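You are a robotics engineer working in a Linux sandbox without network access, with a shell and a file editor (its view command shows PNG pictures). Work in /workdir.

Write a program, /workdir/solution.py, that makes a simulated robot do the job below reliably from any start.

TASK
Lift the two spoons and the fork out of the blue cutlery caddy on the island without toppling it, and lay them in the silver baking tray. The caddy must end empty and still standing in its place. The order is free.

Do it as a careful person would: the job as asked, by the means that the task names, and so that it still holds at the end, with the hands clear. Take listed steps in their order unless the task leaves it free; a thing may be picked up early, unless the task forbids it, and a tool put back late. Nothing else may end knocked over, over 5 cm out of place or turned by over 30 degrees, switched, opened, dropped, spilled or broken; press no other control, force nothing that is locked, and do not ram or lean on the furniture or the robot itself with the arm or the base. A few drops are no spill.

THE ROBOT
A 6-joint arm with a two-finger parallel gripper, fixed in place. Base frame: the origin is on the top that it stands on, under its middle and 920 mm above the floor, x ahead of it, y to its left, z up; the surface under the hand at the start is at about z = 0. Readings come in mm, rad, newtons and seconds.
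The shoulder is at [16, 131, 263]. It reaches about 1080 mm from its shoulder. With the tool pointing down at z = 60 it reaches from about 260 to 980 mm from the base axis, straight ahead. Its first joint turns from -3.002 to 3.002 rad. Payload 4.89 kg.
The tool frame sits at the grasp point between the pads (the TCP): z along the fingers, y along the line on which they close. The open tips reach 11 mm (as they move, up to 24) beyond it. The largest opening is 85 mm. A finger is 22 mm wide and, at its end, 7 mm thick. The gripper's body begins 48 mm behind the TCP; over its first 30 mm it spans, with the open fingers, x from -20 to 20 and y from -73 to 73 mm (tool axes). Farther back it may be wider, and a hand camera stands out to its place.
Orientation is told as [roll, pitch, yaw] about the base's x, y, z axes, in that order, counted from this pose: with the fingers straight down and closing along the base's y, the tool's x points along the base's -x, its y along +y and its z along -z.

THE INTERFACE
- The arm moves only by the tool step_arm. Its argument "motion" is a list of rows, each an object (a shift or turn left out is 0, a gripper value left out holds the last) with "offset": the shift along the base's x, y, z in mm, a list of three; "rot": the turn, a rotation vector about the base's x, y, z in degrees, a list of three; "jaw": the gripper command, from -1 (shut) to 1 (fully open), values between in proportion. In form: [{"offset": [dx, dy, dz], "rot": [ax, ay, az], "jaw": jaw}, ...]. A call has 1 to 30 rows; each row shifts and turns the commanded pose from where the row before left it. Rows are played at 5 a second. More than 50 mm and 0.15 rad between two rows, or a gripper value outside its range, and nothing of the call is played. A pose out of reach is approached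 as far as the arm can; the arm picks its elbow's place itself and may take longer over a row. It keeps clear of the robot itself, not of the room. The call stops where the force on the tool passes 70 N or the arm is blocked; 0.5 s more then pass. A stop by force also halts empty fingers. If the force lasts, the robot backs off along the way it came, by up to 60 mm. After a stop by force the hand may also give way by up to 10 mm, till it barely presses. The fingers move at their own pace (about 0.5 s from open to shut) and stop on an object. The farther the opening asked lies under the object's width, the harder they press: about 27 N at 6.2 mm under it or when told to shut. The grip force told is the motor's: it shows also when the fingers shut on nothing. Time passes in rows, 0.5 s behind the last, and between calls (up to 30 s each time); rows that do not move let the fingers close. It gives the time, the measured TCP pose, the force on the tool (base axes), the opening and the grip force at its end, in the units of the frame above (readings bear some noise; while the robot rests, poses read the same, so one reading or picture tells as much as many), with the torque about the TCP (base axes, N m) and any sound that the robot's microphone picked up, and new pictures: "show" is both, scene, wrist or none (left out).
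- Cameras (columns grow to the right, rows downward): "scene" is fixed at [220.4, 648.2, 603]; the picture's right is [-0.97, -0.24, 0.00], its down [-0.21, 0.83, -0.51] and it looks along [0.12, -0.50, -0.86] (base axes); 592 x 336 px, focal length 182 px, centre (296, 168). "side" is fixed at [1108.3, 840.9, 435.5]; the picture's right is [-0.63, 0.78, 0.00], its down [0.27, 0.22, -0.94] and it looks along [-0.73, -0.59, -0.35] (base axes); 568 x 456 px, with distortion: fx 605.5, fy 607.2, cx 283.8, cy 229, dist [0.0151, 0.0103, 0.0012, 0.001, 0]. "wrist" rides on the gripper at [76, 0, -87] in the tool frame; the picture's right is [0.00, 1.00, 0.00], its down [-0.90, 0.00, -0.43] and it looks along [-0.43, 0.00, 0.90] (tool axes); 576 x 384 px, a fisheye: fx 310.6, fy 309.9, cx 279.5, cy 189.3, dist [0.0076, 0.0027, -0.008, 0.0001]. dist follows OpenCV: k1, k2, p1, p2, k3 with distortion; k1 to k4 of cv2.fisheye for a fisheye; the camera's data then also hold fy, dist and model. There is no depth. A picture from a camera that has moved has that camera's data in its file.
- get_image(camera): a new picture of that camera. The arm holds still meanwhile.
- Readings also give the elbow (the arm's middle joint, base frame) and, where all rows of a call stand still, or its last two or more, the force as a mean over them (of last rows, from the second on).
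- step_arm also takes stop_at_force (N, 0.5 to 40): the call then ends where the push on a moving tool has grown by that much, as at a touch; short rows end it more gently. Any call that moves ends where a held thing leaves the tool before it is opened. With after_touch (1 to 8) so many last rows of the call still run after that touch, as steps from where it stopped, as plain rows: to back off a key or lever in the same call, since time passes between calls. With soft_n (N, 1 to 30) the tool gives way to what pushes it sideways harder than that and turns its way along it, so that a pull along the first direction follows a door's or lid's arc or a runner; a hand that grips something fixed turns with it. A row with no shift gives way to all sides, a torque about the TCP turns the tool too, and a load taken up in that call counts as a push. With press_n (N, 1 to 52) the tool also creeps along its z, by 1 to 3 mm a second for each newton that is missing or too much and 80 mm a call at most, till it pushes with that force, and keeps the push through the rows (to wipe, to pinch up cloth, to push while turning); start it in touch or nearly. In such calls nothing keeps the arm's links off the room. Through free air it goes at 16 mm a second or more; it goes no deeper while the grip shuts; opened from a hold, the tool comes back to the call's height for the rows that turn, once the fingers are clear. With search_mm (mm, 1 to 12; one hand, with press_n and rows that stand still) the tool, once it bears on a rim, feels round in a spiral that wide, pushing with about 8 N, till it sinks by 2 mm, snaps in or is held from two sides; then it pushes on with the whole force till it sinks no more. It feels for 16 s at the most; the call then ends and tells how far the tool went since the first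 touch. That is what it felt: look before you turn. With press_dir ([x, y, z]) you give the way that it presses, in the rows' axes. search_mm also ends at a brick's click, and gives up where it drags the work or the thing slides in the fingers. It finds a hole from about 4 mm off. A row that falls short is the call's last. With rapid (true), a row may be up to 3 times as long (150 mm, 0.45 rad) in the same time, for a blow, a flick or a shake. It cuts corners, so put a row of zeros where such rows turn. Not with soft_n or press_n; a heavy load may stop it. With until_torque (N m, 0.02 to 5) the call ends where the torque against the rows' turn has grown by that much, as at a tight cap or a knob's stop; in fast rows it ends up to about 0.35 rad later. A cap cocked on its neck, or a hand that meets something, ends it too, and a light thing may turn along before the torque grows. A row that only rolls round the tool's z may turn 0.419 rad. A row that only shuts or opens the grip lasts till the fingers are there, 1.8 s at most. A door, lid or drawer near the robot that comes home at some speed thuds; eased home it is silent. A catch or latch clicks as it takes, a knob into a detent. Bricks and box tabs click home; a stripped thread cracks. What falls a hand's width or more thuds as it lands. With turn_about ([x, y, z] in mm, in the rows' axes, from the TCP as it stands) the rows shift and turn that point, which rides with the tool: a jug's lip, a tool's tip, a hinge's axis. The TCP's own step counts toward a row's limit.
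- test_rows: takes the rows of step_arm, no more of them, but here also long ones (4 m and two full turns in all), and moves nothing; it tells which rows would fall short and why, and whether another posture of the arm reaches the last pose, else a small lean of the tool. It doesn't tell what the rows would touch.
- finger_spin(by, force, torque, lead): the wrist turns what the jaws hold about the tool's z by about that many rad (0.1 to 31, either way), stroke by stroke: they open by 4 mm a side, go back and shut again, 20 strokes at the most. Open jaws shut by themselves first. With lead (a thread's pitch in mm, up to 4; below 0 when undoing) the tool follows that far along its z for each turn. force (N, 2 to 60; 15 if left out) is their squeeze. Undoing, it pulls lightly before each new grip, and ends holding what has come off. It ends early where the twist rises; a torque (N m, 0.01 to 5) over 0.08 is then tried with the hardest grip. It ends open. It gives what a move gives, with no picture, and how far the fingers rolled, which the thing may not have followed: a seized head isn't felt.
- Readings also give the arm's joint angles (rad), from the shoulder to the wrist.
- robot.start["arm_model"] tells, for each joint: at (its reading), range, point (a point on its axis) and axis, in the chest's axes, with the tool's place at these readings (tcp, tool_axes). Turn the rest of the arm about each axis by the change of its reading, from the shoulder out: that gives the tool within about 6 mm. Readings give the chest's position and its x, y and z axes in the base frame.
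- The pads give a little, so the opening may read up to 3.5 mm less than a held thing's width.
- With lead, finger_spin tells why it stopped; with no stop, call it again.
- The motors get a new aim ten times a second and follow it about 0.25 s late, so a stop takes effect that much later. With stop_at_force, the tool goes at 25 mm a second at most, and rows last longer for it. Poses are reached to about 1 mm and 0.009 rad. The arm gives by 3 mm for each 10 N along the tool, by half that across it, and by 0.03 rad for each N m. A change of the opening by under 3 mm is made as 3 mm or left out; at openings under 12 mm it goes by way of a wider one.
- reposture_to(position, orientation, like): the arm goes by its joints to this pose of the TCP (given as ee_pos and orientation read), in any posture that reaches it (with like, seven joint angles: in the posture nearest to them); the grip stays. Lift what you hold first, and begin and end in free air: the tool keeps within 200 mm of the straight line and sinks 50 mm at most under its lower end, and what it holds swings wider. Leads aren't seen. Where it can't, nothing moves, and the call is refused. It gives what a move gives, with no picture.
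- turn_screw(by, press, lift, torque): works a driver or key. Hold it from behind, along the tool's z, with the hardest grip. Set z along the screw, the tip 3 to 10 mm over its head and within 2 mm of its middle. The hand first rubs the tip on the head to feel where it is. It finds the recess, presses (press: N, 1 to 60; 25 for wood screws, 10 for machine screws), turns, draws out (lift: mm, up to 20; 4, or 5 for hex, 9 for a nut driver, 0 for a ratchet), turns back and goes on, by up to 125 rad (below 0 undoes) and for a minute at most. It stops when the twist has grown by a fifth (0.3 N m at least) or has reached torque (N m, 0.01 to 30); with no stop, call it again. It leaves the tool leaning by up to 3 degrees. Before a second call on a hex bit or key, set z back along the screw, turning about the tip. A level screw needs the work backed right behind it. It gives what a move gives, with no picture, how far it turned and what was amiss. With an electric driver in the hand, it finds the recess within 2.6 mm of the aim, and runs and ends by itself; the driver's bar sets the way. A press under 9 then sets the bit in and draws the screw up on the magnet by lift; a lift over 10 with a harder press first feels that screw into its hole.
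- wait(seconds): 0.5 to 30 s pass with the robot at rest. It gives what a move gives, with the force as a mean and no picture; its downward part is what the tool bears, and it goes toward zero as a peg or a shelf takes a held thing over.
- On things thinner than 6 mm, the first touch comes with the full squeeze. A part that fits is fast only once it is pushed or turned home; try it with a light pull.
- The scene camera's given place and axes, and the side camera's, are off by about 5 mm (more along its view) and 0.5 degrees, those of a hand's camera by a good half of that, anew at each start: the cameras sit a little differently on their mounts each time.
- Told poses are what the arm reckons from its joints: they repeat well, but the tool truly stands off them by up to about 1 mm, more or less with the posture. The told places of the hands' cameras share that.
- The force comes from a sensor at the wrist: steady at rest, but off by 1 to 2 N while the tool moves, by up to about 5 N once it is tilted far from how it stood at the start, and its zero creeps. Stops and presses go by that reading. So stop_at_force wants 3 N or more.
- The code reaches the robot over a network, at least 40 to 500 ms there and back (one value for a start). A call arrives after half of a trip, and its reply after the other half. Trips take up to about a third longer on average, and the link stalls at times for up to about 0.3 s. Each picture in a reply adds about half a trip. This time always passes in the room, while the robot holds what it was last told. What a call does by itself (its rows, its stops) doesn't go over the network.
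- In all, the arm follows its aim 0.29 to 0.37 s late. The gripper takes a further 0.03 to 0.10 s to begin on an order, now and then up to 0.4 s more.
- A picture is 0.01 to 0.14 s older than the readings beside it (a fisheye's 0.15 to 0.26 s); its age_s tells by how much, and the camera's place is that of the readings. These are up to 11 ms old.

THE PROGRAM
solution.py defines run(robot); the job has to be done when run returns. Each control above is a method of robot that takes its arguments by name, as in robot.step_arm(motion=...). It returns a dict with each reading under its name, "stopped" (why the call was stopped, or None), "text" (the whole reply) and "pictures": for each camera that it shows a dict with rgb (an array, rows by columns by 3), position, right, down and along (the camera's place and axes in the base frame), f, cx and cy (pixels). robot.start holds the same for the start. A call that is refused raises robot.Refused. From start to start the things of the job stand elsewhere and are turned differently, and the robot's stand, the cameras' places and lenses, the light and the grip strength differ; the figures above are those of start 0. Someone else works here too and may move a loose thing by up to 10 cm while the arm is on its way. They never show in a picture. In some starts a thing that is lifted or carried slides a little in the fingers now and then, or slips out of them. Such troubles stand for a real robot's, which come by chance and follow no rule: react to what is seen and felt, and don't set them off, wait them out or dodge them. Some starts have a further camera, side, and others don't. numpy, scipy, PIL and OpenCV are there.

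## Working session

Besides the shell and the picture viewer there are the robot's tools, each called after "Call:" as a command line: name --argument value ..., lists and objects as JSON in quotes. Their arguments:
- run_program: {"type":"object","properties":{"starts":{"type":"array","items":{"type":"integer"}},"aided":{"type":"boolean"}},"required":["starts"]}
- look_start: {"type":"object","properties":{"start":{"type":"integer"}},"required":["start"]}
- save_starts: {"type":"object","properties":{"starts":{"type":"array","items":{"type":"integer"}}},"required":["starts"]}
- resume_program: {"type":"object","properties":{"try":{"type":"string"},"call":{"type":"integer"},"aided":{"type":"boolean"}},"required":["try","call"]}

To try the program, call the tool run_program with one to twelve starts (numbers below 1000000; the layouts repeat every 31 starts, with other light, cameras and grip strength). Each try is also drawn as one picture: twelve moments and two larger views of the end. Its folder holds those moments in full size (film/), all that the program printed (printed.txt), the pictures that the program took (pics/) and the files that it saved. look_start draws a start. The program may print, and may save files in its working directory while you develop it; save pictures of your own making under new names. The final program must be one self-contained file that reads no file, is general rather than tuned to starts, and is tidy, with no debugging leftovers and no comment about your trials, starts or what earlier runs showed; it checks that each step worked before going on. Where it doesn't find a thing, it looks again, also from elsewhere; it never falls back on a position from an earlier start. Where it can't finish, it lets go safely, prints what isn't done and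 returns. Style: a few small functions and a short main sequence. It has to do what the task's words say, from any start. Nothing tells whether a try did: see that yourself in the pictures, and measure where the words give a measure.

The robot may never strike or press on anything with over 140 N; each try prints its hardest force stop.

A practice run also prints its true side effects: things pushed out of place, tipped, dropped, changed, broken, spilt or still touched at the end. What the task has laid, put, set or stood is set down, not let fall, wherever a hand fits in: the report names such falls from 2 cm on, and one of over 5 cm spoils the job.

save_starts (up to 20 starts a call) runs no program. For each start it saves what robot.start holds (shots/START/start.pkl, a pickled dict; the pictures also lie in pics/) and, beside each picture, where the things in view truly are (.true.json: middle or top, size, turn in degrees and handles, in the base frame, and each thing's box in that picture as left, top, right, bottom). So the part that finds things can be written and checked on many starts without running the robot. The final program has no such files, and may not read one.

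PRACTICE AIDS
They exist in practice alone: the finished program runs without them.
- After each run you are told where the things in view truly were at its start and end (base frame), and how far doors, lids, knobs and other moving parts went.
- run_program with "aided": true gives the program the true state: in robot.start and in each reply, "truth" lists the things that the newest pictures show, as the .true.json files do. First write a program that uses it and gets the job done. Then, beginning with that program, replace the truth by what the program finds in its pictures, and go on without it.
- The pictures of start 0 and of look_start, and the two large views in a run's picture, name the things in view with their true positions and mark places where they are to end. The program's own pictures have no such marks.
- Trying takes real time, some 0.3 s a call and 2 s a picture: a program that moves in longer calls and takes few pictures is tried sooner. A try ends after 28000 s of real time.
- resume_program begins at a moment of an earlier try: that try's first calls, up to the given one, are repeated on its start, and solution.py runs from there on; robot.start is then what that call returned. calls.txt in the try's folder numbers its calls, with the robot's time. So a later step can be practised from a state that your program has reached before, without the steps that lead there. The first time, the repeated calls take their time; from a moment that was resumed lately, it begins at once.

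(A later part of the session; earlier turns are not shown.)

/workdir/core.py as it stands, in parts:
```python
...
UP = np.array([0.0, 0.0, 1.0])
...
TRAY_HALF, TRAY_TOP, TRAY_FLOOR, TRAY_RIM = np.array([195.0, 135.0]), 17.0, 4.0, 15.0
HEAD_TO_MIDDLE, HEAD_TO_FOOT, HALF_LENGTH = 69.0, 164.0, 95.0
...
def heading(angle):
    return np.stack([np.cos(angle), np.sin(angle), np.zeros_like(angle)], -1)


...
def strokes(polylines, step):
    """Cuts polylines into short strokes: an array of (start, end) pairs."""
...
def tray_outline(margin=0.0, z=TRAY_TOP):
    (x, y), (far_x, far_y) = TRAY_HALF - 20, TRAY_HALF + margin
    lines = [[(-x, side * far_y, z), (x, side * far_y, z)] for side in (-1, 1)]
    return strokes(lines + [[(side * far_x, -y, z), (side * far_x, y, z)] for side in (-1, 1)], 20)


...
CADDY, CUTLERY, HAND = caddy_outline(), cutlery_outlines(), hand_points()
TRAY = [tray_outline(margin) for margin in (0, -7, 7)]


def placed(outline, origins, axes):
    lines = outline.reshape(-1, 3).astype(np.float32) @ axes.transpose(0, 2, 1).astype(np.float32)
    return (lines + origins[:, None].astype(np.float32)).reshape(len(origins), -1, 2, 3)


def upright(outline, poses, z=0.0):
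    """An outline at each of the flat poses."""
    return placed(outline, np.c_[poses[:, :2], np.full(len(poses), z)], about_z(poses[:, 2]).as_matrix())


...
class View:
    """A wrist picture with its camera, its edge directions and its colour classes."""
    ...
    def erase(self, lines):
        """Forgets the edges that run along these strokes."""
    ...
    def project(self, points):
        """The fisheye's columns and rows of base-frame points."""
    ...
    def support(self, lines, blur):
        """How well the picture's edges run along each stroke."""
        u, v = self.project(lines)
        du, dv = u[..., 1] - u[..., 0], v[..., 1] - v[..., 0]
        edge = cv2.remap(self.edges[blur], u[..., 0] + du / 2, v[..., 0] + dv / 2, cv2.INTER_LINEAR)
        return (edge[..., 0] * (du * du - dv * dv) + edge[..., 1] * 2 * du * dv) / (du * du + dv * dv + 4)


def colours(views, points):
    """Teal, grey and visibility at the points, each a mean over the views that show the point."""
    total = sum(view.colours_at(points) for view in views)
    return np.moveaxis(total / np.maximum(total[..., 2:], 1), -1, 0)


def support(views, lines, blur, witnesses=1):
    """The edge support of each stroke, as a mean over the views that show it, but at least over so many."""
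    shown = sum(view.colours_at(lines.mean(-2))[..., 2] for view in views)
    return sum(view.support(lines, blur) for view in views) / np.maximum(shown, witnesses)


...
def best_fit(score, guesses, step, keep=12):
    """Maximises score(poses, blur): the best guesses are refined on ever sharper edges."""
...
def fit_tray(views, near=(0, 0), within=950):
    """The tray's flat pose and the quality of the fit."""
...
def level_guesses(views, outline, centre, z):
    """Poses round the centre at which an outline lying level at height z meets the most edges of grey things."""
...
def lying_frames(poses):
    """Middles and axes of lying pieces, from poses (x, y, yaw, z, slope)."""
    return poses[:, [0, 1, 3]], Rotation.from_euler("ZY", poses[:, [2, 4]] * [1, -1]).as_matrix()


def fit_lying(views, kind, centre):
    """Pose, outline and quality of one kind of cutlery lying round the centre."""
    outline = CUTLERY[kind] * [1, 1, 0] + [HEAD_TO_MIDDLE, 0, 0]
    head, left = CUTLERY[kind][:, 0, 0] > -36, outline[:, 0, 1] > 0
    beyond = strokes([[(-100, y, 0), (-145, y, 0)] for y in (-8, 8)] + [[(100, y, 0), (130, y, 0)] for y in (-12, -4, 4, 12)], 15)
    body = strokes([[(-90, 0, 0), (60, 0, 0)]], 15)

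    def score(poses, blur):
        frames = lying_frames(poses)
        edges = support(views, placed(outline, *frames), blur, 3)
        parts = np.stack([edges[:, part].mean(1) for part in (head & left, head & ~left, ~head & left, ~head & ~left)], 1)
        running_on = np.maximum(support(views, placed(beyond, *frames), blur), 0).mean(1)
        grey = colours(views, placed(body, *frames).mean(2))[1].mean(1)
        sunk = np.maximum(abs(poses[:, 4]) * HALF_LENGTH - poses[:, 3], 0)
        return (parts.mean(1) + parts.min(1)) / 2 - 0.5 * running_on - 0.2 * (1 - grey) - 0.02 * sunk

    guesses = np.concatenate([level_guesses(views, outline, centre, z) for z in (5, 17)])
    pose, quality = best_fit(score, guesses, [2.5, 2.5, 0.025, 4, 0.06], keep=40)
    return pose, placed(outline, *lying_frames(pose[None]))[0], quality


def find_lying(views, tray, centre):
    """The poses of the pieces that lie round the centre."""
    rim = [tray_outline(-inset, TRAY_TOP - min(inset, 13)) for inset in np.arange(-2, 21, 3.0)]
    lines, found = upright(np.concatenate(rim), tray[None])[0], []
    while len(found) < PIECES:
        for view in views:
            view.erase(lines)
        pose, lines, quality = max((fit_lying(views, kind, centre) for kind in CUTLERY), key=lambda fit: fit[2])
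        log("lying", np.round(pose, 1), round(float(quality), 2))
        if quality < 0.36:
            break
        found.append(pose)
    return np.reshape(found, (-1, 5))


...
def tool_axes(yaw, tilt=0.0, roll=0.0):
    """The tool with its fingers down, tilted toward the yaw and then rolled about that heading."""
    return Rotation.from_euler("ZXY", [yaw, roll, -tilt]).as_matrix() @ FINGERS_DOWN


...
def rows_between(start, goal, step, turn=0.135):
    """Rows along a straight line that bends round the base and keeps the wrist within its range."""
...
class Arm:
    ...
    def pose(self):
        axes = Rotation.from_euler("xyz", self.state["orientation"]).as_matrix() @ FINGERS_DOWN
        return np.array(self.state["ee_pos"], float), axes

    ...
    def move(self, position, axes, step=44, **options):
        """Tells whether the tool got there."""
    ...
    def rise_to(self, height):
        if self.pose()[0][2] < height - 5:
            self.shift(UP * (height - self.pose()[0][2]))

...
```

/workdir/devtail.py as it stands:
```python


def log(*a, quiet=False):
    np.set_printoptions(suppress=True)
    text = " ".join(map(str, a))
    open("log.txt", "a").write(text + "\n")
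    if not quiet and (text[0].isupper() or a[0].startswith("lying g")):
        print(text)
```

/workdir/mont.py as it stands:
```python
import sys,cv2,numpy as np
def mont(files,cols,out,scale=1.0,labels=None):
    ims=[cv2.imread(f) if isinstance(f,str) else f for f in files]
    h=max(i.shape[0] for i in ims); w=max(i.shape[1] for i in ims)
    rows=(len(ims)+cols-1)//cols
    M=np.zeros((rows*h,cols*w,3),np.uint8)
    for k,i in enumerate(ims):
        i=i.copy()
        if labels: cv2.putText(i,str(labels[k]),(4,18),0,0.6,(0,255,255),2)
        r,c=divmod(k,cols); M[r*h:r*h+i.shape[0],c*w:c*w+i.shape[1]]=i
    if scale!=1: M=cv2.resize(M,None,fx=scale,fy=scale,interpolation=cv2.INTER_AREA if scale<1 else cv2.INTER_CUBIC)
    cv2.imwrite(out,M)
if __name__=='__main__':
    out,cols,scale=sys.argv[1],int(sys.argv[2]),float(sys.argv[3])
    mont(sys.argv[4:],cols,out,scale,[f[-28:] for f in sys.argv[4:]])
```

View /workdir/runs/009_start33/film.png

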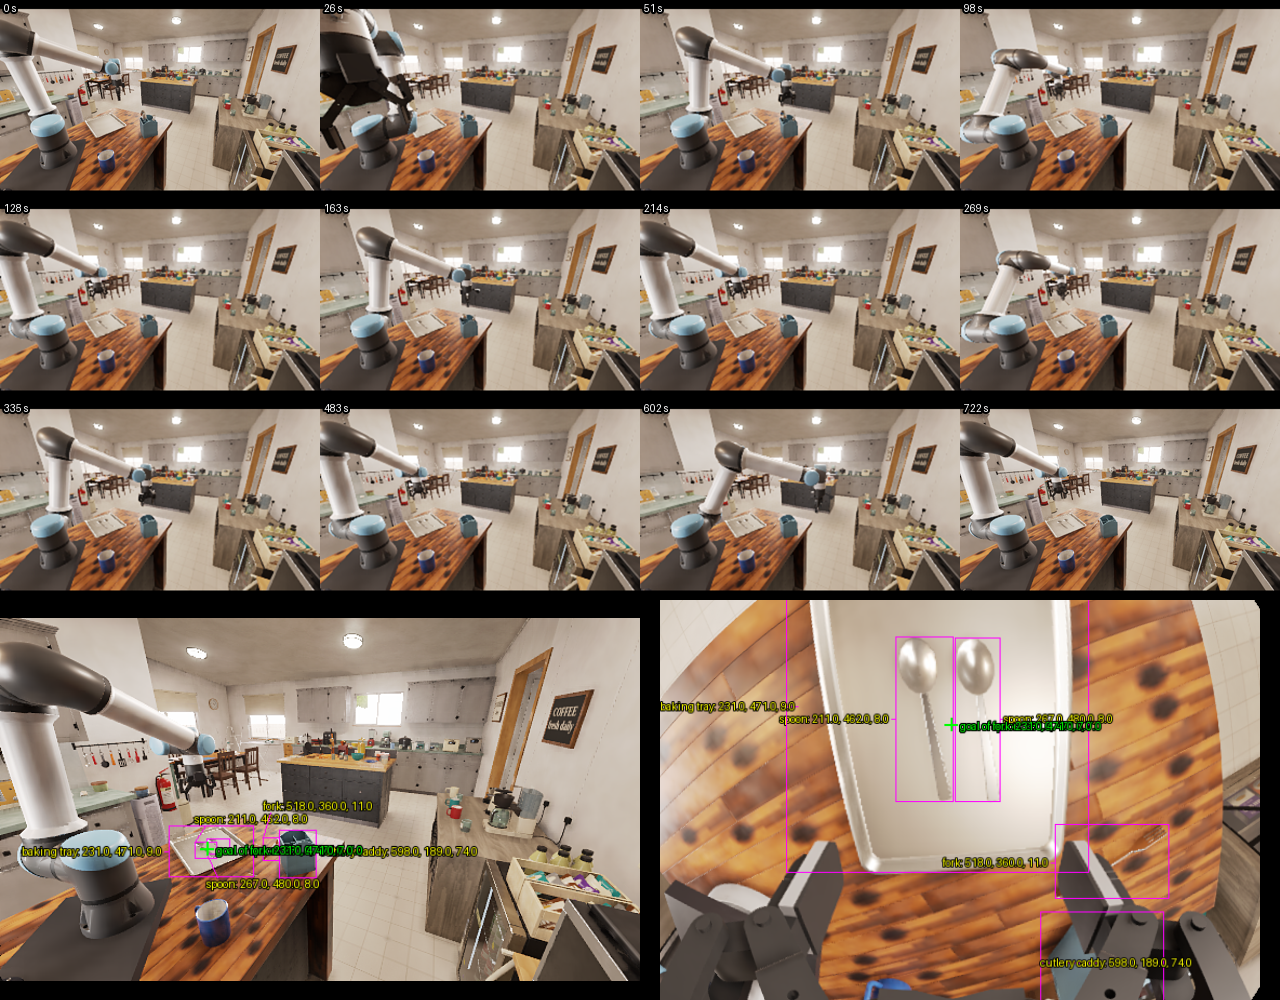

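```bash
cd /workdir; cat > load.py <<'E'
import glob,json,cv2,numpy as np
def pics(run):
    out=[]
    for f in sorted(glob.glob(f'runs/{run}/pics/*_wrist.png')):
        c=json.load(open(f[:-4]+'.json')); c['rgb']=cv2.cvtColor(cv2.imread(f),cv2.COLOR_BGR2RGB); c['file']=f; out.append(c)
    return out
def tcp(c):
    A=np.c_[c['right'],c['down'],c['along']]; return np.array(c['position'])
E
python3 - <<'E'
from load import *
from mont import mont
import core
P=pics('009_start33')
for i,c in enumerate(P):
    if 40<i<62: print(i,np.round(c['position']))
ims=[]
for c in P[51:55]:
    v=core.View(c,85,np.array([1,3.3,1.8])); u,w=v.project(np.array([[518,360,11.]])); u,w=int(u[0]),int(w[0])
    im=cv2.copyMakeBorder(cv2.cvtColor(c['rgb'],cv2.COLOR_RGB2BGR),120,120,120,120,0)[w:w+240,u:u+240]; ims.append(cv2.resize(im,None,fx=3,fy=3,interpolation=cv2.INTER_CUBIC))
mont(ims,2,'v/a.png')
E
cat runs/009_*/log.txt | grep ^move | awk '{gsub(/[\[\]]/," "); e=sqrt($5*$5+$6*$6+$7*$7); if (e>3 && $4!=15) print}' | head
```

```text
41 [206. 544. 356.]
42 [650. 245. 356.]
43 [575. 261. 356.]
44 [523. 205. 356.]
45 [547. 131. 356.]
46 [622. 115. 356.]
47 [672. 171. 356.]
48 [489. 352. 356.]
49 [410. 281. 356.]
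50 [338. 363. 356.]
51 [420. 434. 356.]
52 [529. 433. 356.]
53 [440. 372. 356.]
54 [502. 283. 356.]
55 [590. 344. 356.]
56 [667. 154. 356.]
57 [563. 121. 356.]
58 [531. 224. 356.]
59 [634. 256. 357.]
60 [422. 405. 356.]
61 [338. 340. 355.]
move  245. 549. 250.    170. -191.   52.  stopped in row 11: the held thing left the tool; t 0.0 22.4 182.0
move   58. 325. 270.   -1. 39.  0.  None 84.7 0.0 665.1
move   58. 325. 270.   -1. 39. -0.  None 84.7 0.0 667.7
move   58. 325. 270.   -1. 37. -0.  None 84.7 0.1 670.4
move   58. 325. 270.   -1. 37. -0.  None 84.7 0.1 677.4
move  406. 295. 270.   -349.   67.   -0.  None 84.7 0.1 685.3
move  406. 295. 270.   -349.   67.   -0.  None 84.7 0.1 688.0
move  406. 295. 270.   -349.   67.   -0.  None 84.7 0.1 690.5
move  406. 295. 270.   -349.   67.   -0.  None 84.7 0.0 697.5
move  111. 381. 270.    36. -26. -12.  None 84.7 0.1 89.9
```

View /workdir/v/a.png

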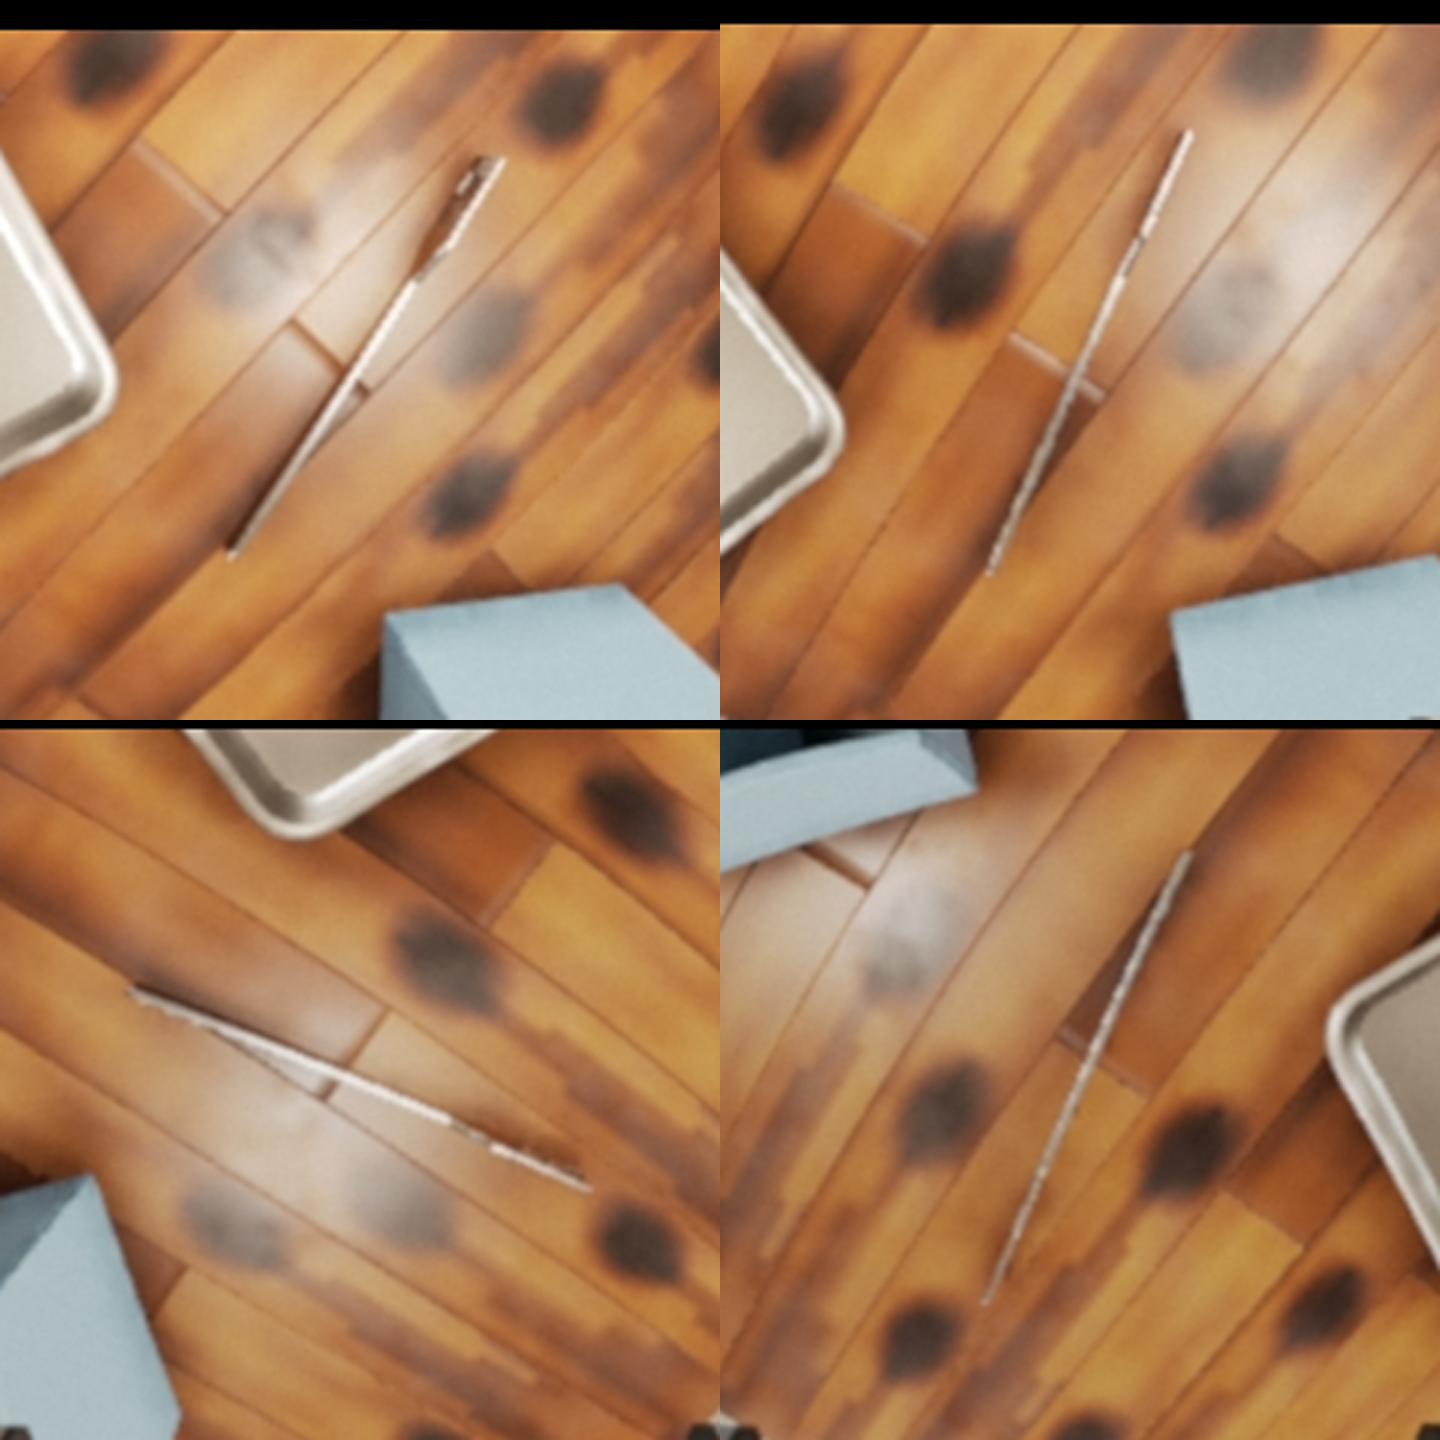

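```bash
cd /workdir; grep -n -B3 -A3 "111. 381. 270" runs/009_start39/log.txt | head -30; grep -n -B6 -A2 "58. 325. 270" runs/009_start33/log.txt | head -30; grep -n " 66[0-9]\.[0-9] s\| 68[0-9]\.[0-9] s" runs/009_start33/calls.txt
cat > devprobe.py <<'E'

import re
def run(robot):
    arm=Arm(robot); arm.rise_to(380); arm.move(np.array([600,0,400.]),tool_axes(0))
    out=open('probe.txt','w')
    for name,z,tilt,roll in (('look',270,0,0),('lay',30,-0.66,0.35),('over',250,-0.66,0.35),('low',25,0,0)):
      for az in (-100,-80,-60,-30,0,30,50,60,70,80,90,100,110):
        line=f'{name} {az:4d}:'
        for tw in (-150,-135,-90,-45,0,45,90,135,150):
            a=np.radians(az); axes=tool_axes(a+np.radians(tw),tilt,roll)
            mid=(620*heading(a)+UP*z,axes)
            rows=rows_between(arm.pose(),mid,400,0.5); n=len(rows)
            rows+=[{'offset':(-20*heading(a)).tolist()}]*18
            t=robot.test_rows(motion=rows)['text']
            m=re.search(r'row (\d+): ([^;]*)',t)
            if not m: line+='   ok  '
            else:
                k=int(m.group(1))-n
                line+=(f' {620-20*k:4d}' if k>0 else '  way')+('B ' if 'body' in m.group(2) else 'J ' if 'joint' in m.group(2) else '? ')
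                if 'body' not in m.group(2): out.write('#'+m.group(2)+'\n')
        out.write(line+'\n')
    out.close()
E
cat core.py devtail.py devprobe.py > solution.py
```

```text
24-down [184.  361.3  30.8] 7.9
25-move [173. 337.  88.] [-0. -0.  0.] None 25.5 0.0 85.2
26-move [173. 337. 250.] [ 0. -0. -0.] None 25.5 0.1 86.7
27:move [111. 381. 270.] [ 36. -26. -12.] None 84.7 0.1 89.9
28:move [111. 381. 270.] [ 37. -26. -12.] None 84.7 0.0 92.0
29:move [111. 381. 270.] [ 36. -26. -12.] None 84.7 0.2 94.3
30:move [111. 381. 270.] [ 37. -26. -12.] None 84.7 0.0 100.4
31-tray [110.  380.7   2.7] 0.68
32-lying [121.6 396.1   6.   -0.1   0. ] 0.8
33-lying [310.3 294.7   0.7  28.5  -0.2] 0.3
149-move [ 53. 648. 270.] [-0.  0. -0.] None 84.7 0.1 637.4
150-move [ 53. 648. 270.] [ 1.  0. -0.] None 84.7 0.1 642.2
151-move [ 53. 648. 270.] [1. 0. 0.] None 84.7 0.0 647.0
152-move [ 53. 648. 270.] [-0.  0.  0.] None 84.7 0.1 651.8
153-lying [210.4 462.7   2.1   7.7   0.1] 0.81
154-lying [250.4 491.    5.3  29.2  -0.1] 0.35
155:move [ 58. 325. 270.] [-1. 39.  0.] None 84.7 0.0 665.1
156:move [ 58. 325. 270.] [-1. 39. -0.] None 84.7 0.0 667.7
157:move [ 58. 325. 270.] [-1. 37. -0.] None 84.7 0.1 670.4
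158:move [ 58. 325. 270.] [-1. 37. -0.] None 84.7 0.1 677.4
159-lying [-138.6  270.4    0.9   16.4   -0. ] 0.28
160-move [406. 295. 270.] [-349.   67.   -0.] None 84.7 0.1 685.3
335:335 662.6 s step_arm
336:336 665.1 s step_arm
337:337 666.2 s step_arm
338:338 666.4 s get_image
339:339 667.7 s step_arm
340:340 668.7 s step_arm
341:341 669.0 s get_image
352:352 684.2 s step_arm
353:353 685.3 s step_arm
354:354 686.4 s step_arm
355:355 686.7 s get_image
356:356 688.0 s step_arm
357:357 689.0 s step_arm
358:358 689.3 s get_image
```

Call:
run_program --starts '[33]' --aided true

```text
start 33: the program ran to its end; ended at 129 s after 470 calls; force stops 0; side effects: none; picture: runs/010_start33/film.png
truly, at the start (base frame, mm): spoon middle [567.0, 235.0, 101.0], turned 93.0 degrees; baking tray middle [231.0, 471.0, 9.0], turned -66.0 degrees; spoon middle [570.0, 173.0, 93.0], turned 93.0 degrees; fork middle [629.0, 142.0, 100.0], turned -88.0 degrees; cutlery caddy middle [598.0, 188.0, 74.0], turned -177.0 degrees
truly, at the end (base frame, mm): spoon middle [567.0, 235.0, 101.0], turned 93.0 degrees; baking tray middle [231.0, 471.0, 9.0], turned -66.0 degrees; spoon middle [570.0, 173.0, 93.0], turned 93.0 degrees; fork middle [629.0, 142.0, 100.0], turned -88.0 degrees; cutlery caddy middle [598.0, 188.0, 74.0], turned -177.0 degrees
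```

```bash
cd /workdir; cat core.py devtail.py > solution.py; grep -v '^#' runs/010_start33/probe.txt; grep '^#' runs/010_start33/probe.txt | sed -E 's/[-0-9.]+/N/g' | sort | uniq -c
```

```text
look -100:  wayB   wayB   wayB   wayB   wayB   wayB   wayB   wayB   wayB 
look  -80:  400B   400B   400B   400B   400B   400B   400B   400B   420J 
look  -60:   ok     ok     ok     ok     ok     ok     ok    280J   420J 
look  -30:   ok     ok     ok     ok     ok     ok     ok    280J   400J 
look    0:   ok     ok     ok     ok     ok     ok     ok    260J   340J 
look   30:   ok     ok     ok     ok     ok     ok     ok     ok    280J 
look   50:  360B   360B   360B   360B   360B   360B   360B   360B   360B 
look   60:  380B   380B   380B   380B   380B   380B   380B   380B   380B 
look   70:  360B   360B   360B   360B   360B   360B   360B   360B   360B 
look   80:  360B   360B   360B   360B   360B   360B   360B   360B   360B 
look   90:  360B   360B   360B   360B   360B   360B   360B   360B   360B 
look  100:  380B   380B   380B   380B   380B   380B   380B   380B   380B 
look  110:  380B   380B   380B   380B   380B   380B   380B   380B   380B 
lay -100:  wayB   wayB   wayB   wayB   480B   380B   260B   380B   440B 
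lay  -80:  540B   540B   560B   480B   320B    ok    280B   400B   460B 
lay  -60:  540B   500B   440B   320B    ok    260B   300B   400B   480B 
lay  -30:  560B   560B   300B   260B    ok     ok     ok    360B   400B 
lay    0:  480B   480B   340B    ok     ok     ok     ok    340B   400B 
lay   30:  480B   480B   360B    ok     ok     ok     ok    320B   380B 
lay   50:  460B   460B   340B    ok     ok     ok     ok    280B   340B 
lay   60:  480B   460B   340B    ok     ok     ok     ok    260B   320B 
lay   70:  480B   460B   340B    ok     ok     ok     ok     ok    320B 
lay   80:  460B   460B   320B    ok     ok     ok     ok     ok    300B 
lay   90:  440B   440B   320B    ok     ok     ok     ok     ok    300B 
lay  100:  420B   420B   300B    ok     ok     ok     ok     ok    300B 
lay  110:  420B   400B   280B    ok     ok     ok     ok    300B   280B 
over -100:  wayB   wayB   wayB   wayB   wayB   500B   300B   400B   460B 
over  -80:  560B   560B   wayB   560B   260B    ok     ok    260B   420J 
over  -60:  400B   320B   440B   320B    ok     ok     ok    280B   400J 
over  -30:  420B   340B   300B    ok     ok     ok     ok    280B   340B 
over    0:  440B   360B   320B    ok     ok     ok     ok     ok    320B 
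over   30:  440B   400B   320B    ok     ok     ok     ok    320B   340B 
over   50:  420B   400B   300B    ok     ok     ok     ok    320B   340B 
over   60:  400B   400B   300B    ok     ok     ok     ok    320B   340B 
over   70:  400B   420B   280B    ok     ok     ok     ok    340B   340B 
over   80:  400B   420B   360B    ok     ok     ok    260B   340B   360B 
over   90:  wayB   400B   360B    ok     ok     ok    260B   360B   360B 
over  100:  wayB   wayB   360B    ok     ok     ok    280B   380B   380B 
over  110:  wayB   wayB   360B    ok     ok     ok    300B   400B   400B 
low -100:  wayB   wayB   wayB   wayB   wayB   wayB   wayB   wayB   wayB 
low  -80:  380B   380B   380B   380B   380B   380B   380B   380B   420J 
low  -60:  300B   300B   320B   300B   300B   300B   320B   300B   420J 
low  -30:  320B   320B   320B   320B   320B   320B   320B   320B   400J 
low    0:  340B   340B   340B   340B   340B   340B   340B   340B   340J 
low   30:  320B   320B   320B   320B   320B   320B   320B   320B   320B 
low   50:  300B   300B   300B   300B   300B   300B   300B   300B   300B 
low   60:  300B   300B   300B   300B   300B   300B   300B   300B   300B 
low   70:  280B   280B   280B   280B   280B   280B   280B   280B   280B 
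low   80:  280B   280B   280B   280B   280B   280B   280B   280B   280B 
low   90:  260B   260B   260B   260B   260B   260B   260B   260B   260B 
low  100:  260B   260B   260B   260B   260B   260B   260B   260B   260B 
low  110:   ok     ok     ok     ok     ok     ok     ok     ok     ok  
     14 #joint N at its end (N is at the shoulder)
```

```bash
cd /workdir; python3 - <<'E'
s=open('core.py').read()
s=s.replace('''TRAY = [tray_outline(margin) for margin in (0, -7, 7)]
''','''TRAY = [tray_outline(margin) for margin in (0, -7, 7)]
LYING = [outline * [1, 1, 0] + [HEAD_TO_MIDDLE, 0, 0] for outline in CUTLERY.values()]
LYING.append(strokes([[(-HALF_LENGTH, y, 0), (HALF_LENGTH, y, 0)] for y in (-1.8, 1.8)], 11))  # the fork on its edge
''')
s=s.replace('''def fit_lying(views, kind, centre):
    """Pose, outline and quality of one kind of cutlery lying round the centre."""
    outline = CUTLERY[kind] * [1, 1, 0] + [HEAD_TO_MIDDLE, 0, 0]
    head, left = CUTLERY[kind][:, 0, 0] > -36, outline[:, 0, 1] > 0
    beyond = strokes([[(-100, y, 0), (-145, y, 0)] for y in (-8, 8)] + [[(100, y, 0), (130, y, 0)] for y in (-12, -4, 4, 12)], 15)
''','''def fit_lying(views, outline, centre):
    """Pose, strokes and quality of a piece with this outline lying round the centre."""
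    head, left = outline[:, 0, 0] > 33, outline[:, 0, 1] > 0
    ends = outline[abs(outline[:, :, 0]).max(1) > 85]
    beyond = np.concatenate([ends + np.sign(ends[..., :1]) * [shift, 0, 0] for shift in (25, 45)])
''')
s=s.replace("max((fit_lying(views, kind, centre) for kind in CUTLERY), key","max((fit_lying(views, outline, centre) for outline in LYING), key")
open('core.py','w').write(s)
E
cat > t5.py <<'E'
import sys,glob,pickle,time
import core
from core import *
from load import pics
cv2.setNumThreads(1)
core.log=lambda *a,**k:None
def ev(name,cams,P,err,tray,centre):
    V=[View(c,85,np.array(err)) for c in cams]
    if tray is None: tray=fit_tray(V)[0]
    if centre is None: centre=tray
    rim=[tray_outline(-inset, TRAY_TOP - min(inset, 13)) for inset in np.arange(-2, 21, 3.0)]
    lines=upright(np.concatenate(rim), tray[None])[0]; o=name; t0=time.time(); left=list(P)
    for n in range(4):
        for v in V: v.erase(lines)
        F=[(*fit_lying(V,ol,centre),k) for k,ol in zip('sfe',LYING)]
        p,lines,q,k=max(F,key=lambda f:f[2]); al='('+' '.join(f'{f[2]:.2f}'[1:] for f in F)+')'
        t=min(P,key=lambda t:np.linalg.norm(t['centre'][:2]-p[:2])); e=np.array(t['centre'])-p[[0,1,3]]
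        if np.linalg.norm(e)>25 or t not in left: o+=f" | FALSE {k} {al} {np.round(p[:2])}"; break
        left.remove(t)
        o+=f" | {k}/{t['name'][0]} {al} l{e@heading(p[2]+np.pi/2):.0f} z{e[2]:.0f}"
    print(o,'MISSED',[(t['name'][0],round(np.linalg.norm(t['centre'][:2]-centre[:2]))) for t in left],flush=True)
def ev2(name,rs,*a):
    P=[]
    for r in rs:
        for t in r['truth']:
            if t['name'] in('spoon','fork') and t['centre'] not in [p['centre'] for p in P] and t['centre'][2]<60: P.append(t)
    ev(name,[r['pictures']['wrist'] for r in rs],P,*a)
if sys.argv[1]=='a':
  C=pics('009_start33'); P=[dict(name='fork',centre=[518,360,11]),dict(name='spoon',centre=[211,462,8]),dict(name='spoon',centre=[267,480,8])]
  for i in range(48,len(C)-3,4):
    ev(f'33:{i}',C[i:i+4],P,[1,3.3,1.8],np.array([229.6,471.7,np.radians(114)]),np.mean([c['position'] for c in C[i:i+4]],0))
  for f in sorted(glob.glob('runs/005_*/shots.pkl'))[:6]:
    S=pickle.load(open(f,'rb')); ev2(f[9:-10],[r for t,r in S if t=='tray'],np.zeros(3),None,None)
else:
  for f in sorted(glob.glob('runs/008_*/shots.pkl')):
    S,err,caddy,tray=pickle.load(open(f,'rb'))
    for tag in sys.argv[2:]:
        rs=[r for t,r in S if t==tag]
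        if rs: ev2(f[9:-10]+tag,rs,err,tray,np.array(rs[0]['ee_pos']))
E
export OMP_NUM_THREADS=1 OPENBLAS_NUM_THREADS=1; python3 t5.py a > o1.txt 2>&1 & python3 t5.py b spot0 spot1 > o2.txt 2>&1; wait; cat o1.txt o2.txt
```

```text
33:48 | e/f (.34 .39 .78) l-2 z-1 | e/s (.34 .39 .55) l-3 z0 | FALSE e (.22 .33 .47) [608. 249.] MISSED [('s', 192)]
33:52 | e/f (.28 .30 .81) l0 z-3 | FALSE e (.28 .30 .48) [287. 452.] MISSED [('s', 321), ('s', 276)]
33:56 | FALSE e (.22 .25 .54) [549. -17.] MISSED [('f', 190), ('s', 474), ('s', 442)]
33:60 | e/f (.25 .39 .83) l-1 z-1 | FALSE e (.25 .32 .47) [243. 417.] MISSED [('s', 241), ('s', 209)]
33:64 | s/s (.74 .49 .59) l0 z3 | s/s (.73 .49 .58) l-0 z-0 | FALSE e (.21 .22 .67) [104. 679.] MISSED [('f', 309)]
33:68 | FALSE e (.25 .31 .56) [808. 392.] MISSED [('f', 223), ('s', 542), ('s', 492)]
33:72 | e/f (.41 .40 .76) l-1 z-3 | e/s (.41 .41 .52) l-5 z-2 | FALSE e (.29 .30 .44) [296. 442.] MISSED [('s', 192)]
33:76 | e/f (.28 .32 .80) l0 z-1 | FALSE e (.28 .32 .46) [290. 447.] MISSED [('s', 321), ('s', 277)]
33:80 | FALSE e (.23 .26 .45) [579. 128.] MISSED [('f', 362), ('s', 497), ('s', 493)]
33:84 | FALSE e (.29 .26 .52) [657. 211.] MISSED [('f', 433), ('s', 722), ('s', 691)]
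33:88 | FALSE e (.31 .26 .64) [386. 815.] MISSED [('f', 309), ('s', 270), ('s', 218)]
33:92 | s/s (.80 .41 .60) l-0 z0 | FALSE e (.24 .37 .58) [227. 812.] MISSED [('f', 547), ('s', 272)]
33:96 | FALSE e (.34 .27 .78) [-73. 508.] MISSED [('f', 398), ('s', 107), ('s', 164)]
33:100 | FALSE e (.36 .27 .81) [-57. 519.] MISSED [('f', 394), ('s', 107), ('s', 164)]
33:104 | s/s (.74 .48 .59) l0 z2 | s/s (.72 .48 .59) l-1 z-2 | FALSE e (.20 .21 .66) [105. 681.] MISSED [('f', 309)]
start1 | e/f (.65 .52 .78) l-0 z11 | s/s (.65 .44 .54) l1 z1 | s/s (.61 .44 .47) l-1 z5 | FALSE e (.20 .23 .46) [216. 398.] MISSED []
start10 | s/s (.79 .60 .50) l-0 z7 | s/s (.69 .60 .50) l-1 z6 | f/f (.28 .61 .53) l-0 z4 | FALSE e (.17 .18 .25) [217. 371.] MISSED []
start11 | s/s (.52 .45 .46) l3 z3 | s/s (.51 .45 .43) l4 z8 | f/f (.32 .45 .43) l-1 z6 | FALSE e (.31 .26 .39) [337.  44.] MISSED []
start13 | f/f (.58 .59 .55) l-4 z-17 | s/s (.58 .36 .45) l-2 z-1 | e/s (.51 .36 .51) l4 z0 | FALSE e (.23 .20 .25) [278. 359.] MISSED []
start16 | f/f (.61 .64 .56) l-0 z4 | s/s (.61 .41 .53) l-1 z-7 | s/s (.59 .41 .49) l-0 z4 | FALSE e (.23 .24 .38) [235. 153.] MISSED []
start18 | f/f (.61 .65 .58) l1 z-5 | s/s (.60 .36 .50) l-1 z-10 | e/s (.21 .24 .47) l-4 z3 | FALSE e (.14 .18 .23) [ 236. -308.] MISSED []
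start0spot0 | s/s (.79 .44 .48) l-0 z-1 | s/s (.53 .33 .42) l-1 z2 | FALSE e (.18 .22 .40) [641. 492.] MISSED []
start0spot1 | s/s (.64 .48 .53) l-0 z1 | e/s (.31 .48 .51) l7 z1 | FALSE e (.22 .26 .51) [649. 483.] MISSED []
start12spot0 | FALSE e (.38 .40 .49) [512. 467.] MISSED [('s', 140)]
start12spot1 | s/s (.94 .45 .51) l0 z1 | FALSE e (.24 .25 .44) [616. 364.] MISSED []
start14spot0 | s/s (.81 .45 .55) l0 z1 | s/s (.41 .31 .39) l1 z1 | FALSE e (.14 .12 .15) [ 93. 533.] MISSED [('f', 318)]
start14spot1 | s/s (.99 .65 .57) l0 z2 | s/s (.94 .65 .54) l-0 z1 | f/f (.27 .65 .57) l0 z-1 | FALSE e (.28 .25 .50) [509. 473.] MISSED []
start16spot0 | s/s (.73 .44 .60) l0 z-4 | s/s (.64 .44 .57) l0 z2 | FALSE e (.23 .28 .44) [366.  56.] MISSED [('f', 287)]
start16spot1 | f/f (.63 .00 .65) l-0 z0 | s/s (.62 .31 .51) l-2 z2 | s/s (.50 .26 .46) l-4 z4 | FALSE e (.21 .27 .48) [ 582. -227.] MISSED []
start20spot0 | s/s (.52 .34 .47) l-0 z-2 | s/s (.54 .53 .52) l0 z-2 | f/f (.23 .53 .48) l2 z2 | FALSE e (.19 .19 .30) [395. 283.] MISSED []
start20spot1 | f/f (.75 .90 .61) l1 z2 | s/s (.75 .37 .61) l-1 z-0 | e/s (.40 .35 .60) l-5 z-2 | FALSE e (.22 .22 .41) [575. 261.] MISSED []
start22spot0 | s/s (.81 .39 .46) l-3 z5 | e/s (.46 .41 .53) l-4 z3 | FALSE e (.20 .34 .44) [540. 120.] MISSED [('f', 214)]
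start22spot1 | f/f (.79 .11 .62) l-0 z2 | s/s (.71 .43 .54) l-1 z2 | e/s (.33 .26 .45) l15 z-6 | FALSE e (.16 .15 .30) [617. -65.] MISSED []
start25spot0 | s/s (.86 .44 .59) l0 z-1 | s/s (.84 .46 .60) l0 z2 | FALSE e (.19 .13 .42) [381. 393.] MISSED [('f', 280)]
start25spot1 | f/f (.82 .01 .61) l0 z-3 | s/s (.82 .48 .70) l-1 z1 | s/s (.56 .32 .35) l3 z-6 | FALSE e (.17 .21 .45) [510. 328.] MISSED []
start5spot0 | s/s (.04 .40 .54) l-0 z4 | s/s (.63 .34 .53) l0 z-1 | FALSE e (.11 .11 .38) [401. 277.] MISSED [('f', 353)]
start5spot1 | s/s (.87 .62 .59) l-2 z2 | s/s (.81 .62 .50) l-3 z3 | f/f (.35 .62 .50) l1 z1 | FALSE e (.19 .21 .36) [660. 234.] MISSED []
start8spot0 | s/s (.81 .46 .46) l-1 z-0 | e/s (.38 .36 .48) l6 z-1 | FALSE e (.16 .17 .40) [439. 307.] MISSED [('f', 281)]
start8spot1 | f/f (.84 .94 .59) l-0 z-2 | s/s (.85 .48 .55) l-1 z1 | s/s (.76 .47 .49) l-1 z2 | FALSE e (.21 .16 .45) [581. 336.] MISSED []
start9spot0 | s/s (.75 .38 .43) l1 z-0 | s/s (.60 .37 .45) l1 z-1 | FALSE e (.18 .13 .36) [530. 669.] MISSED []
start9spot1 | s/s (.82 .45 .46) l1 z-1 | s/s (.51 .32 .41) l1 z1 | FALSE e (.29 .24 .42) [581. 422.] MISSED []
```

```bash
cd /workdir; python3 - <<'E'
s=open('core.py').read()
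a=s.index('def fit_lying'); b=s.index('def find_lying')
s=s[:a]+'''def fit_lying(views, outline, handicap, centre):
    """Pose, strokes and quality of a piece with this outline lying round the centre.

    All its sides must show as edges that stop at its ends, it must be grey, and the ground alike on both sides.
    """
    head, left = outline[:, 0, 0] > 33, outline[:, 0, 1] > 0
    ends = outline[abs(outline[:, :, 0]).max(1) > 85]
    beyond = np.concatenate([ends + np.sign(ends[..., :1]) * [shift, 0, 0] for shift in (25, 45)])
    flanks = strokes([[(-90, y, 0), (30, y, 0)] for y in (-12, 0, 12)], 15)

    def score(poses, blur):
        frames = lying_frames(poses)
        edges = support(views, placed(outline, *frames), blur, 3)
        sides = np.stack([edges[:, part & side].mean(1) for part in (head, ~head) for side in (left, ~left)])
        running_on = np.maximum(support(views, placed(beyond, *frames), blur), 0).mean(1)
        grey = colours(views, placed(flanks, *frames).mean(2))[1].reshape(len(poses), 3, -1).mean(2).T
        sunk = np.maximum(abs(poses[:, 4]) * HALF_LENGTH - poses[:, 3], 0)
        flaws = 0.5 * running_on + 0.2 * (1 - grey[1]) + 0.15 * abs(grey[0] - grey[2]) + 0.02 * sunk
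        return (sides.mean(0) + sides.min(0)) / 2 - flaws - handicap

    guesses = np.concatenate([level_guesses(views, outline, centre, z) for z in (5, 17)])
    pose, quality = best_fit(score, guesses, [2.5, 2.5, 0.025, 4, 0.06], keep=40)
    return pose, placed(outline, *lying_frames(pose[None]))[0], quality


'''+s[b:]
s=s.replace('''LYING = [outline * [1, 1, 0] + [HEAD_TO_MIDDLE, 0, 0] for outline in CUTLERY.values()]
LYING.append(strokes([[(-HALF_LENGTH, y, 0), (HALF_LENGTH, y, 0)] for y in (-1.8, 1.8)], 11))  # the fork on its edge
''','''# Lying pieces, each with a handicap: a fork on its edge is a mere line, which many things resemble.
LYING = [(outline * [1, 1, 0] + [HEAD_TO_MIDDLE, 0, 0], 0.0) for outline in CUTLERY.values()]
LYING.append((strokes([[(-HALF_LENGTH, y, 0), (HALF_LENGTH, y, 0)] for y in (-1.8, 1.8)], 11), 0.22))
''').replace("fit_lying(views, outline, centre) for outline in LYING","fit_lying(views, *shape, centre) for shape in LYING")
open('core.py','w').write(s)
E
sed -i 's/fit_lying(V,ol,centre)/fit_lying(V,*ol,centre)/' t5.py
export OMP_NUM_THREADS=1 OPENBLAS_NUM_THREADS=1; python3 t5.py a > o1.txt 2>&1 & python3 t5.py b spot1 spot2 > o2.txt 2>&1; wait; cat o1.txt o2.txt
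```

```text
33:48 | e/f (.34 .34 .49) l-1 z-2 | f/s (.34 .37 .31) l-10 z-5 | FALSE f (.20 .34 .25) [297. 422.] MISSED [('s', 192)]
33:52 | e/f (.24 .30 .57) l0 z-2 | FALSE f (.24 .30 .26) [308. 433.] MISSED [('s', 321), ('s', 276)]
33:56 | FALSE e (.22 .24 .29) [483. 312.] MISSED [('f', 190), ('s', 474), ('s', 442)]
33:60 | e/f (.23 .37 .56) l1 z0 | FALSE f (.23 .33 .26) [244. 404.] MISSED [('s', 241), ('s', 209)]
33:64 | s/s (.74 .49 .37) l0 z3 | s/s (.73 .49 .36) l-0 z-0 | FALSE f (.18 .22 .16) [162. 618.] MISSED [('f', 309)]
33:68 | e/f (.22 .29 .30) l-3 z2 | FALSE f (.19 .23 .08) [642. 142.] MISSED [('s', 542), ('s', 492)]
33:72 | e/f (.41 .41 .47) l-1 z-2 | s/s (.41 .40 .30) l-2 z2 | FALSE f (.23 .29 .22) [308. 425.] MISSED [('s', 192)]
33:76 | e/f (.25 .32 .57) l0 z-1 | FALSE f (.25 .32 .24) [309. 431.] MISSED [('s', 321), ('s', 277)]
33:80 | FALSE f (.23 .26 .20) [615. -93.] MISSED [('f', 362), ('s', 497), ('s', 493)]
33:84 | FALSE s (.26 .25 .21) [ 939. -173.] MISSED [('f', 433), ('s', 722), ('s', 691)]
33:88 | FALSE e (.32 .23 .35) [479. 553.] MISSED [('f', 309), ('s', 270), ('s', 218)]
33:92 | s/s (.80 .41 .38) l0 z0 | f/s (.17 .36 .28) l5 z-15 | FALSE s (.17 .13 .07) [-88. 520.] MISSED [('f', 547)]
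33:96 | FALSE s (.32 .20 .31) [-69. 312.] MISSED [('f', 398), ('s', 107), ('s', 164)]
33:100 | FALSE e (.35 .13 .38) [ 16. 587.] MISSED [('f', 394), ('s', 107), ('s', 164)]
33:104 | s/s (.74 .48 .37) l0 z1 | s/s (.72 .48 .37) l-1 z-2 | FALSE f (.17 .21 .14) [158. 617.] MISSED [('f', 309)]
start1 | s/s (.65 .52 .56) l1 z1 | s/s (.61 .52 .56) l-1 z5 | e/f (.24 .52 .56) l-0 z11 | FALSE e (.20 .22 .24) [216. 398.] MISSED []
start10 | s/s (.79 .60 .28) l-0 z6 | s/s (.69 .61 .28) l-1 z6 | f/f (.28 .60 .31) l-0 z5 | FALSE f (.18 .18 .02) [199. 367.] MISSED []
start11 | s/s (.52 .45 .24) l3 z3 | s/s (.51 .45 .21) l4 z8 | f/f (.31 .45 .21) l-2 z6 | FALSE s (.31 .26 .17) [357.  37.] MISSED []
start13 | s/s (.58 .56 .34) l-2 z-1 | f/f (.51 .56 .34) l-3 z-1 | s/s (.52 .36 .29) l-6 z-18 | FALSE s (.25 .19 .03) [269. 371.] MISSED []
start16 | f/f (.61 .64 .33) l-0 z4 | s/s (.60 .41 .28) l-1 z7 | s/s (.59 .41 .27) l-1 z4 | FALSE f (.20 .24 .12) [408. 198.] MISSED []
start18 | f/f (.60 .65 .36) l1 z-5 | s/s (.60 .36 .28) l-2 z-12 | f/s (.21 .27 .23) l-11 z0 | FALSE s (.13 .12 .04) [ 226. -323.] MISSED []
start0spot1 | s/s (.64 .44 .27) l-0 z1 | f/s (.26 .44 .22) l-1 z-5 | FALSE f (.19 .22 .10) [514. 459.] MISSED []
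start0spot2 | s/s (.68 .45 .35) l-0 z-1 | s/s (.30 .28 .16) l-0 z3 | FALSE f (.19 .26 .17) [522. 457.] MISSED []
start12spot1 | s/s (.92 .41 .28) l0 z0 | FALSE s (.23 .15 .07) [589. 380.] MISSED []
start14spot1 | s/s (.99 .65 .30) l0 z2 | s/s (.90 .65 .30) l-0 z1 | f/f (.25 .65 .28) l0 z-0 | FALSE e (.18 .13 .21) [456. 345.] MISSED []
start14spot2 | s/s (.36 .29 .19) l0 z2 | FALSE f (.09 .13 0.04) [328. 533.] MISSED [('s', 281), ('f', 396)]
start16spot1 | f/f (.62 .99 .40) l-0 z0 | s/s (.64 .32 .28) l-1 z-1 | s/s (.50 .26 .16) l-3 z2 | FALSE f (.13 .25 .15) [ 607. -213.] MISSED []
start16spot2 | s/s (.64 .46 .38) l-0 z-2 | e/s (.35 .35 .35) l3 z-0 | FALSE s (.30 .21 .24) [394.  23.] MISSED [('f', 392)]
start20spot1 | f/f (.68 .88 .38) l1 z2 | s/s (.68 .36 .38) l-1 z-1 | s/s (.38 .35 .38) l-0 z-3 | FALSE s (.21 .21 .17) [540. 221.] MISSED []
start20spot2 | s/s (.68 .39 .40) l-2 z1 | FALSE s (.20 .17 .09) [401. 329.] MISSED [('s', 234), ('f', 343)]
start22spot1 | f/f (.78 .07 .35) l-0 z2 | s/s (.70 .45 .32) l-1 z0 | s/s (.26 .25 .23) l5 z-7 | FALSE f (.12 .15 .03) [373. 207.] MISSED []
start22spot2 | s/s (.82 .39 .27) l-1 z-0 | s/s (.33 .26 .10) l-1 z-4 | FALSE f (.13 .18 .05) [492. 166.] MISSED [('f', 294)]
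start25spot1 | f/f (.81 .98 .36) l0 z-3 | s/s (.81 .45 .32) l-1 z1 | s/s (.51 .30 .14) l-3 z5 | FALSE e (.19 .19 .25) [497. 317.] MISSED []
start25spot2 | s/s (.91 .45 .34) l1 z1 | s/s (.28 .24 .11) l-1 z-1 | FALSE f (.08 .14 .01) [193. 469.] MISSED [('f', 405)]
start5spot1 | s/s (.84 .61 .30) l-2 z2 | s/s (.73 .61 .22) l-4 z6 | f/f (.35 .61 .20) l1 z1 | FALSE f (.13 .17 .02) [599. 233.] MISSED []
start5spot2 | s/s (.77 .40 .26) l1 z3 | FALSE s (.31 .20 .16) [373. 311.] MISSED [('s', 245), ('f', 468)]
start8spot1 | f/f (.81 .93 .30) l-0 z-1 | s/s (.81 .43 .29) l-1 z1 | s/s (.77 .41 .23) l-1 z0 | FALSE e (.17 .15 .17) [586. 341.] MISSED []
start8spot2 | s/s (.57 .35 .21) l-1 z-0 | f/s (.14 .22 .07) l-5 z-12 | FALSE e (.09 .10 .11) [360. 372.] MISSED [('f', 349)]
start9spot1 | s/s (.82 .44 .19) l1 z-0 | s/s (.52 .26 .19) l1 z1 | FALSE f (.21 .26 .19) [694. 507.] MISSED []
start9spot2 | s/s (.49 .36 .21) l-0 z17 | s/s (.33 .22 .16) l1 z-3 | FALSE s (.21 .18 .16) [409. 567.] MISSED []
```

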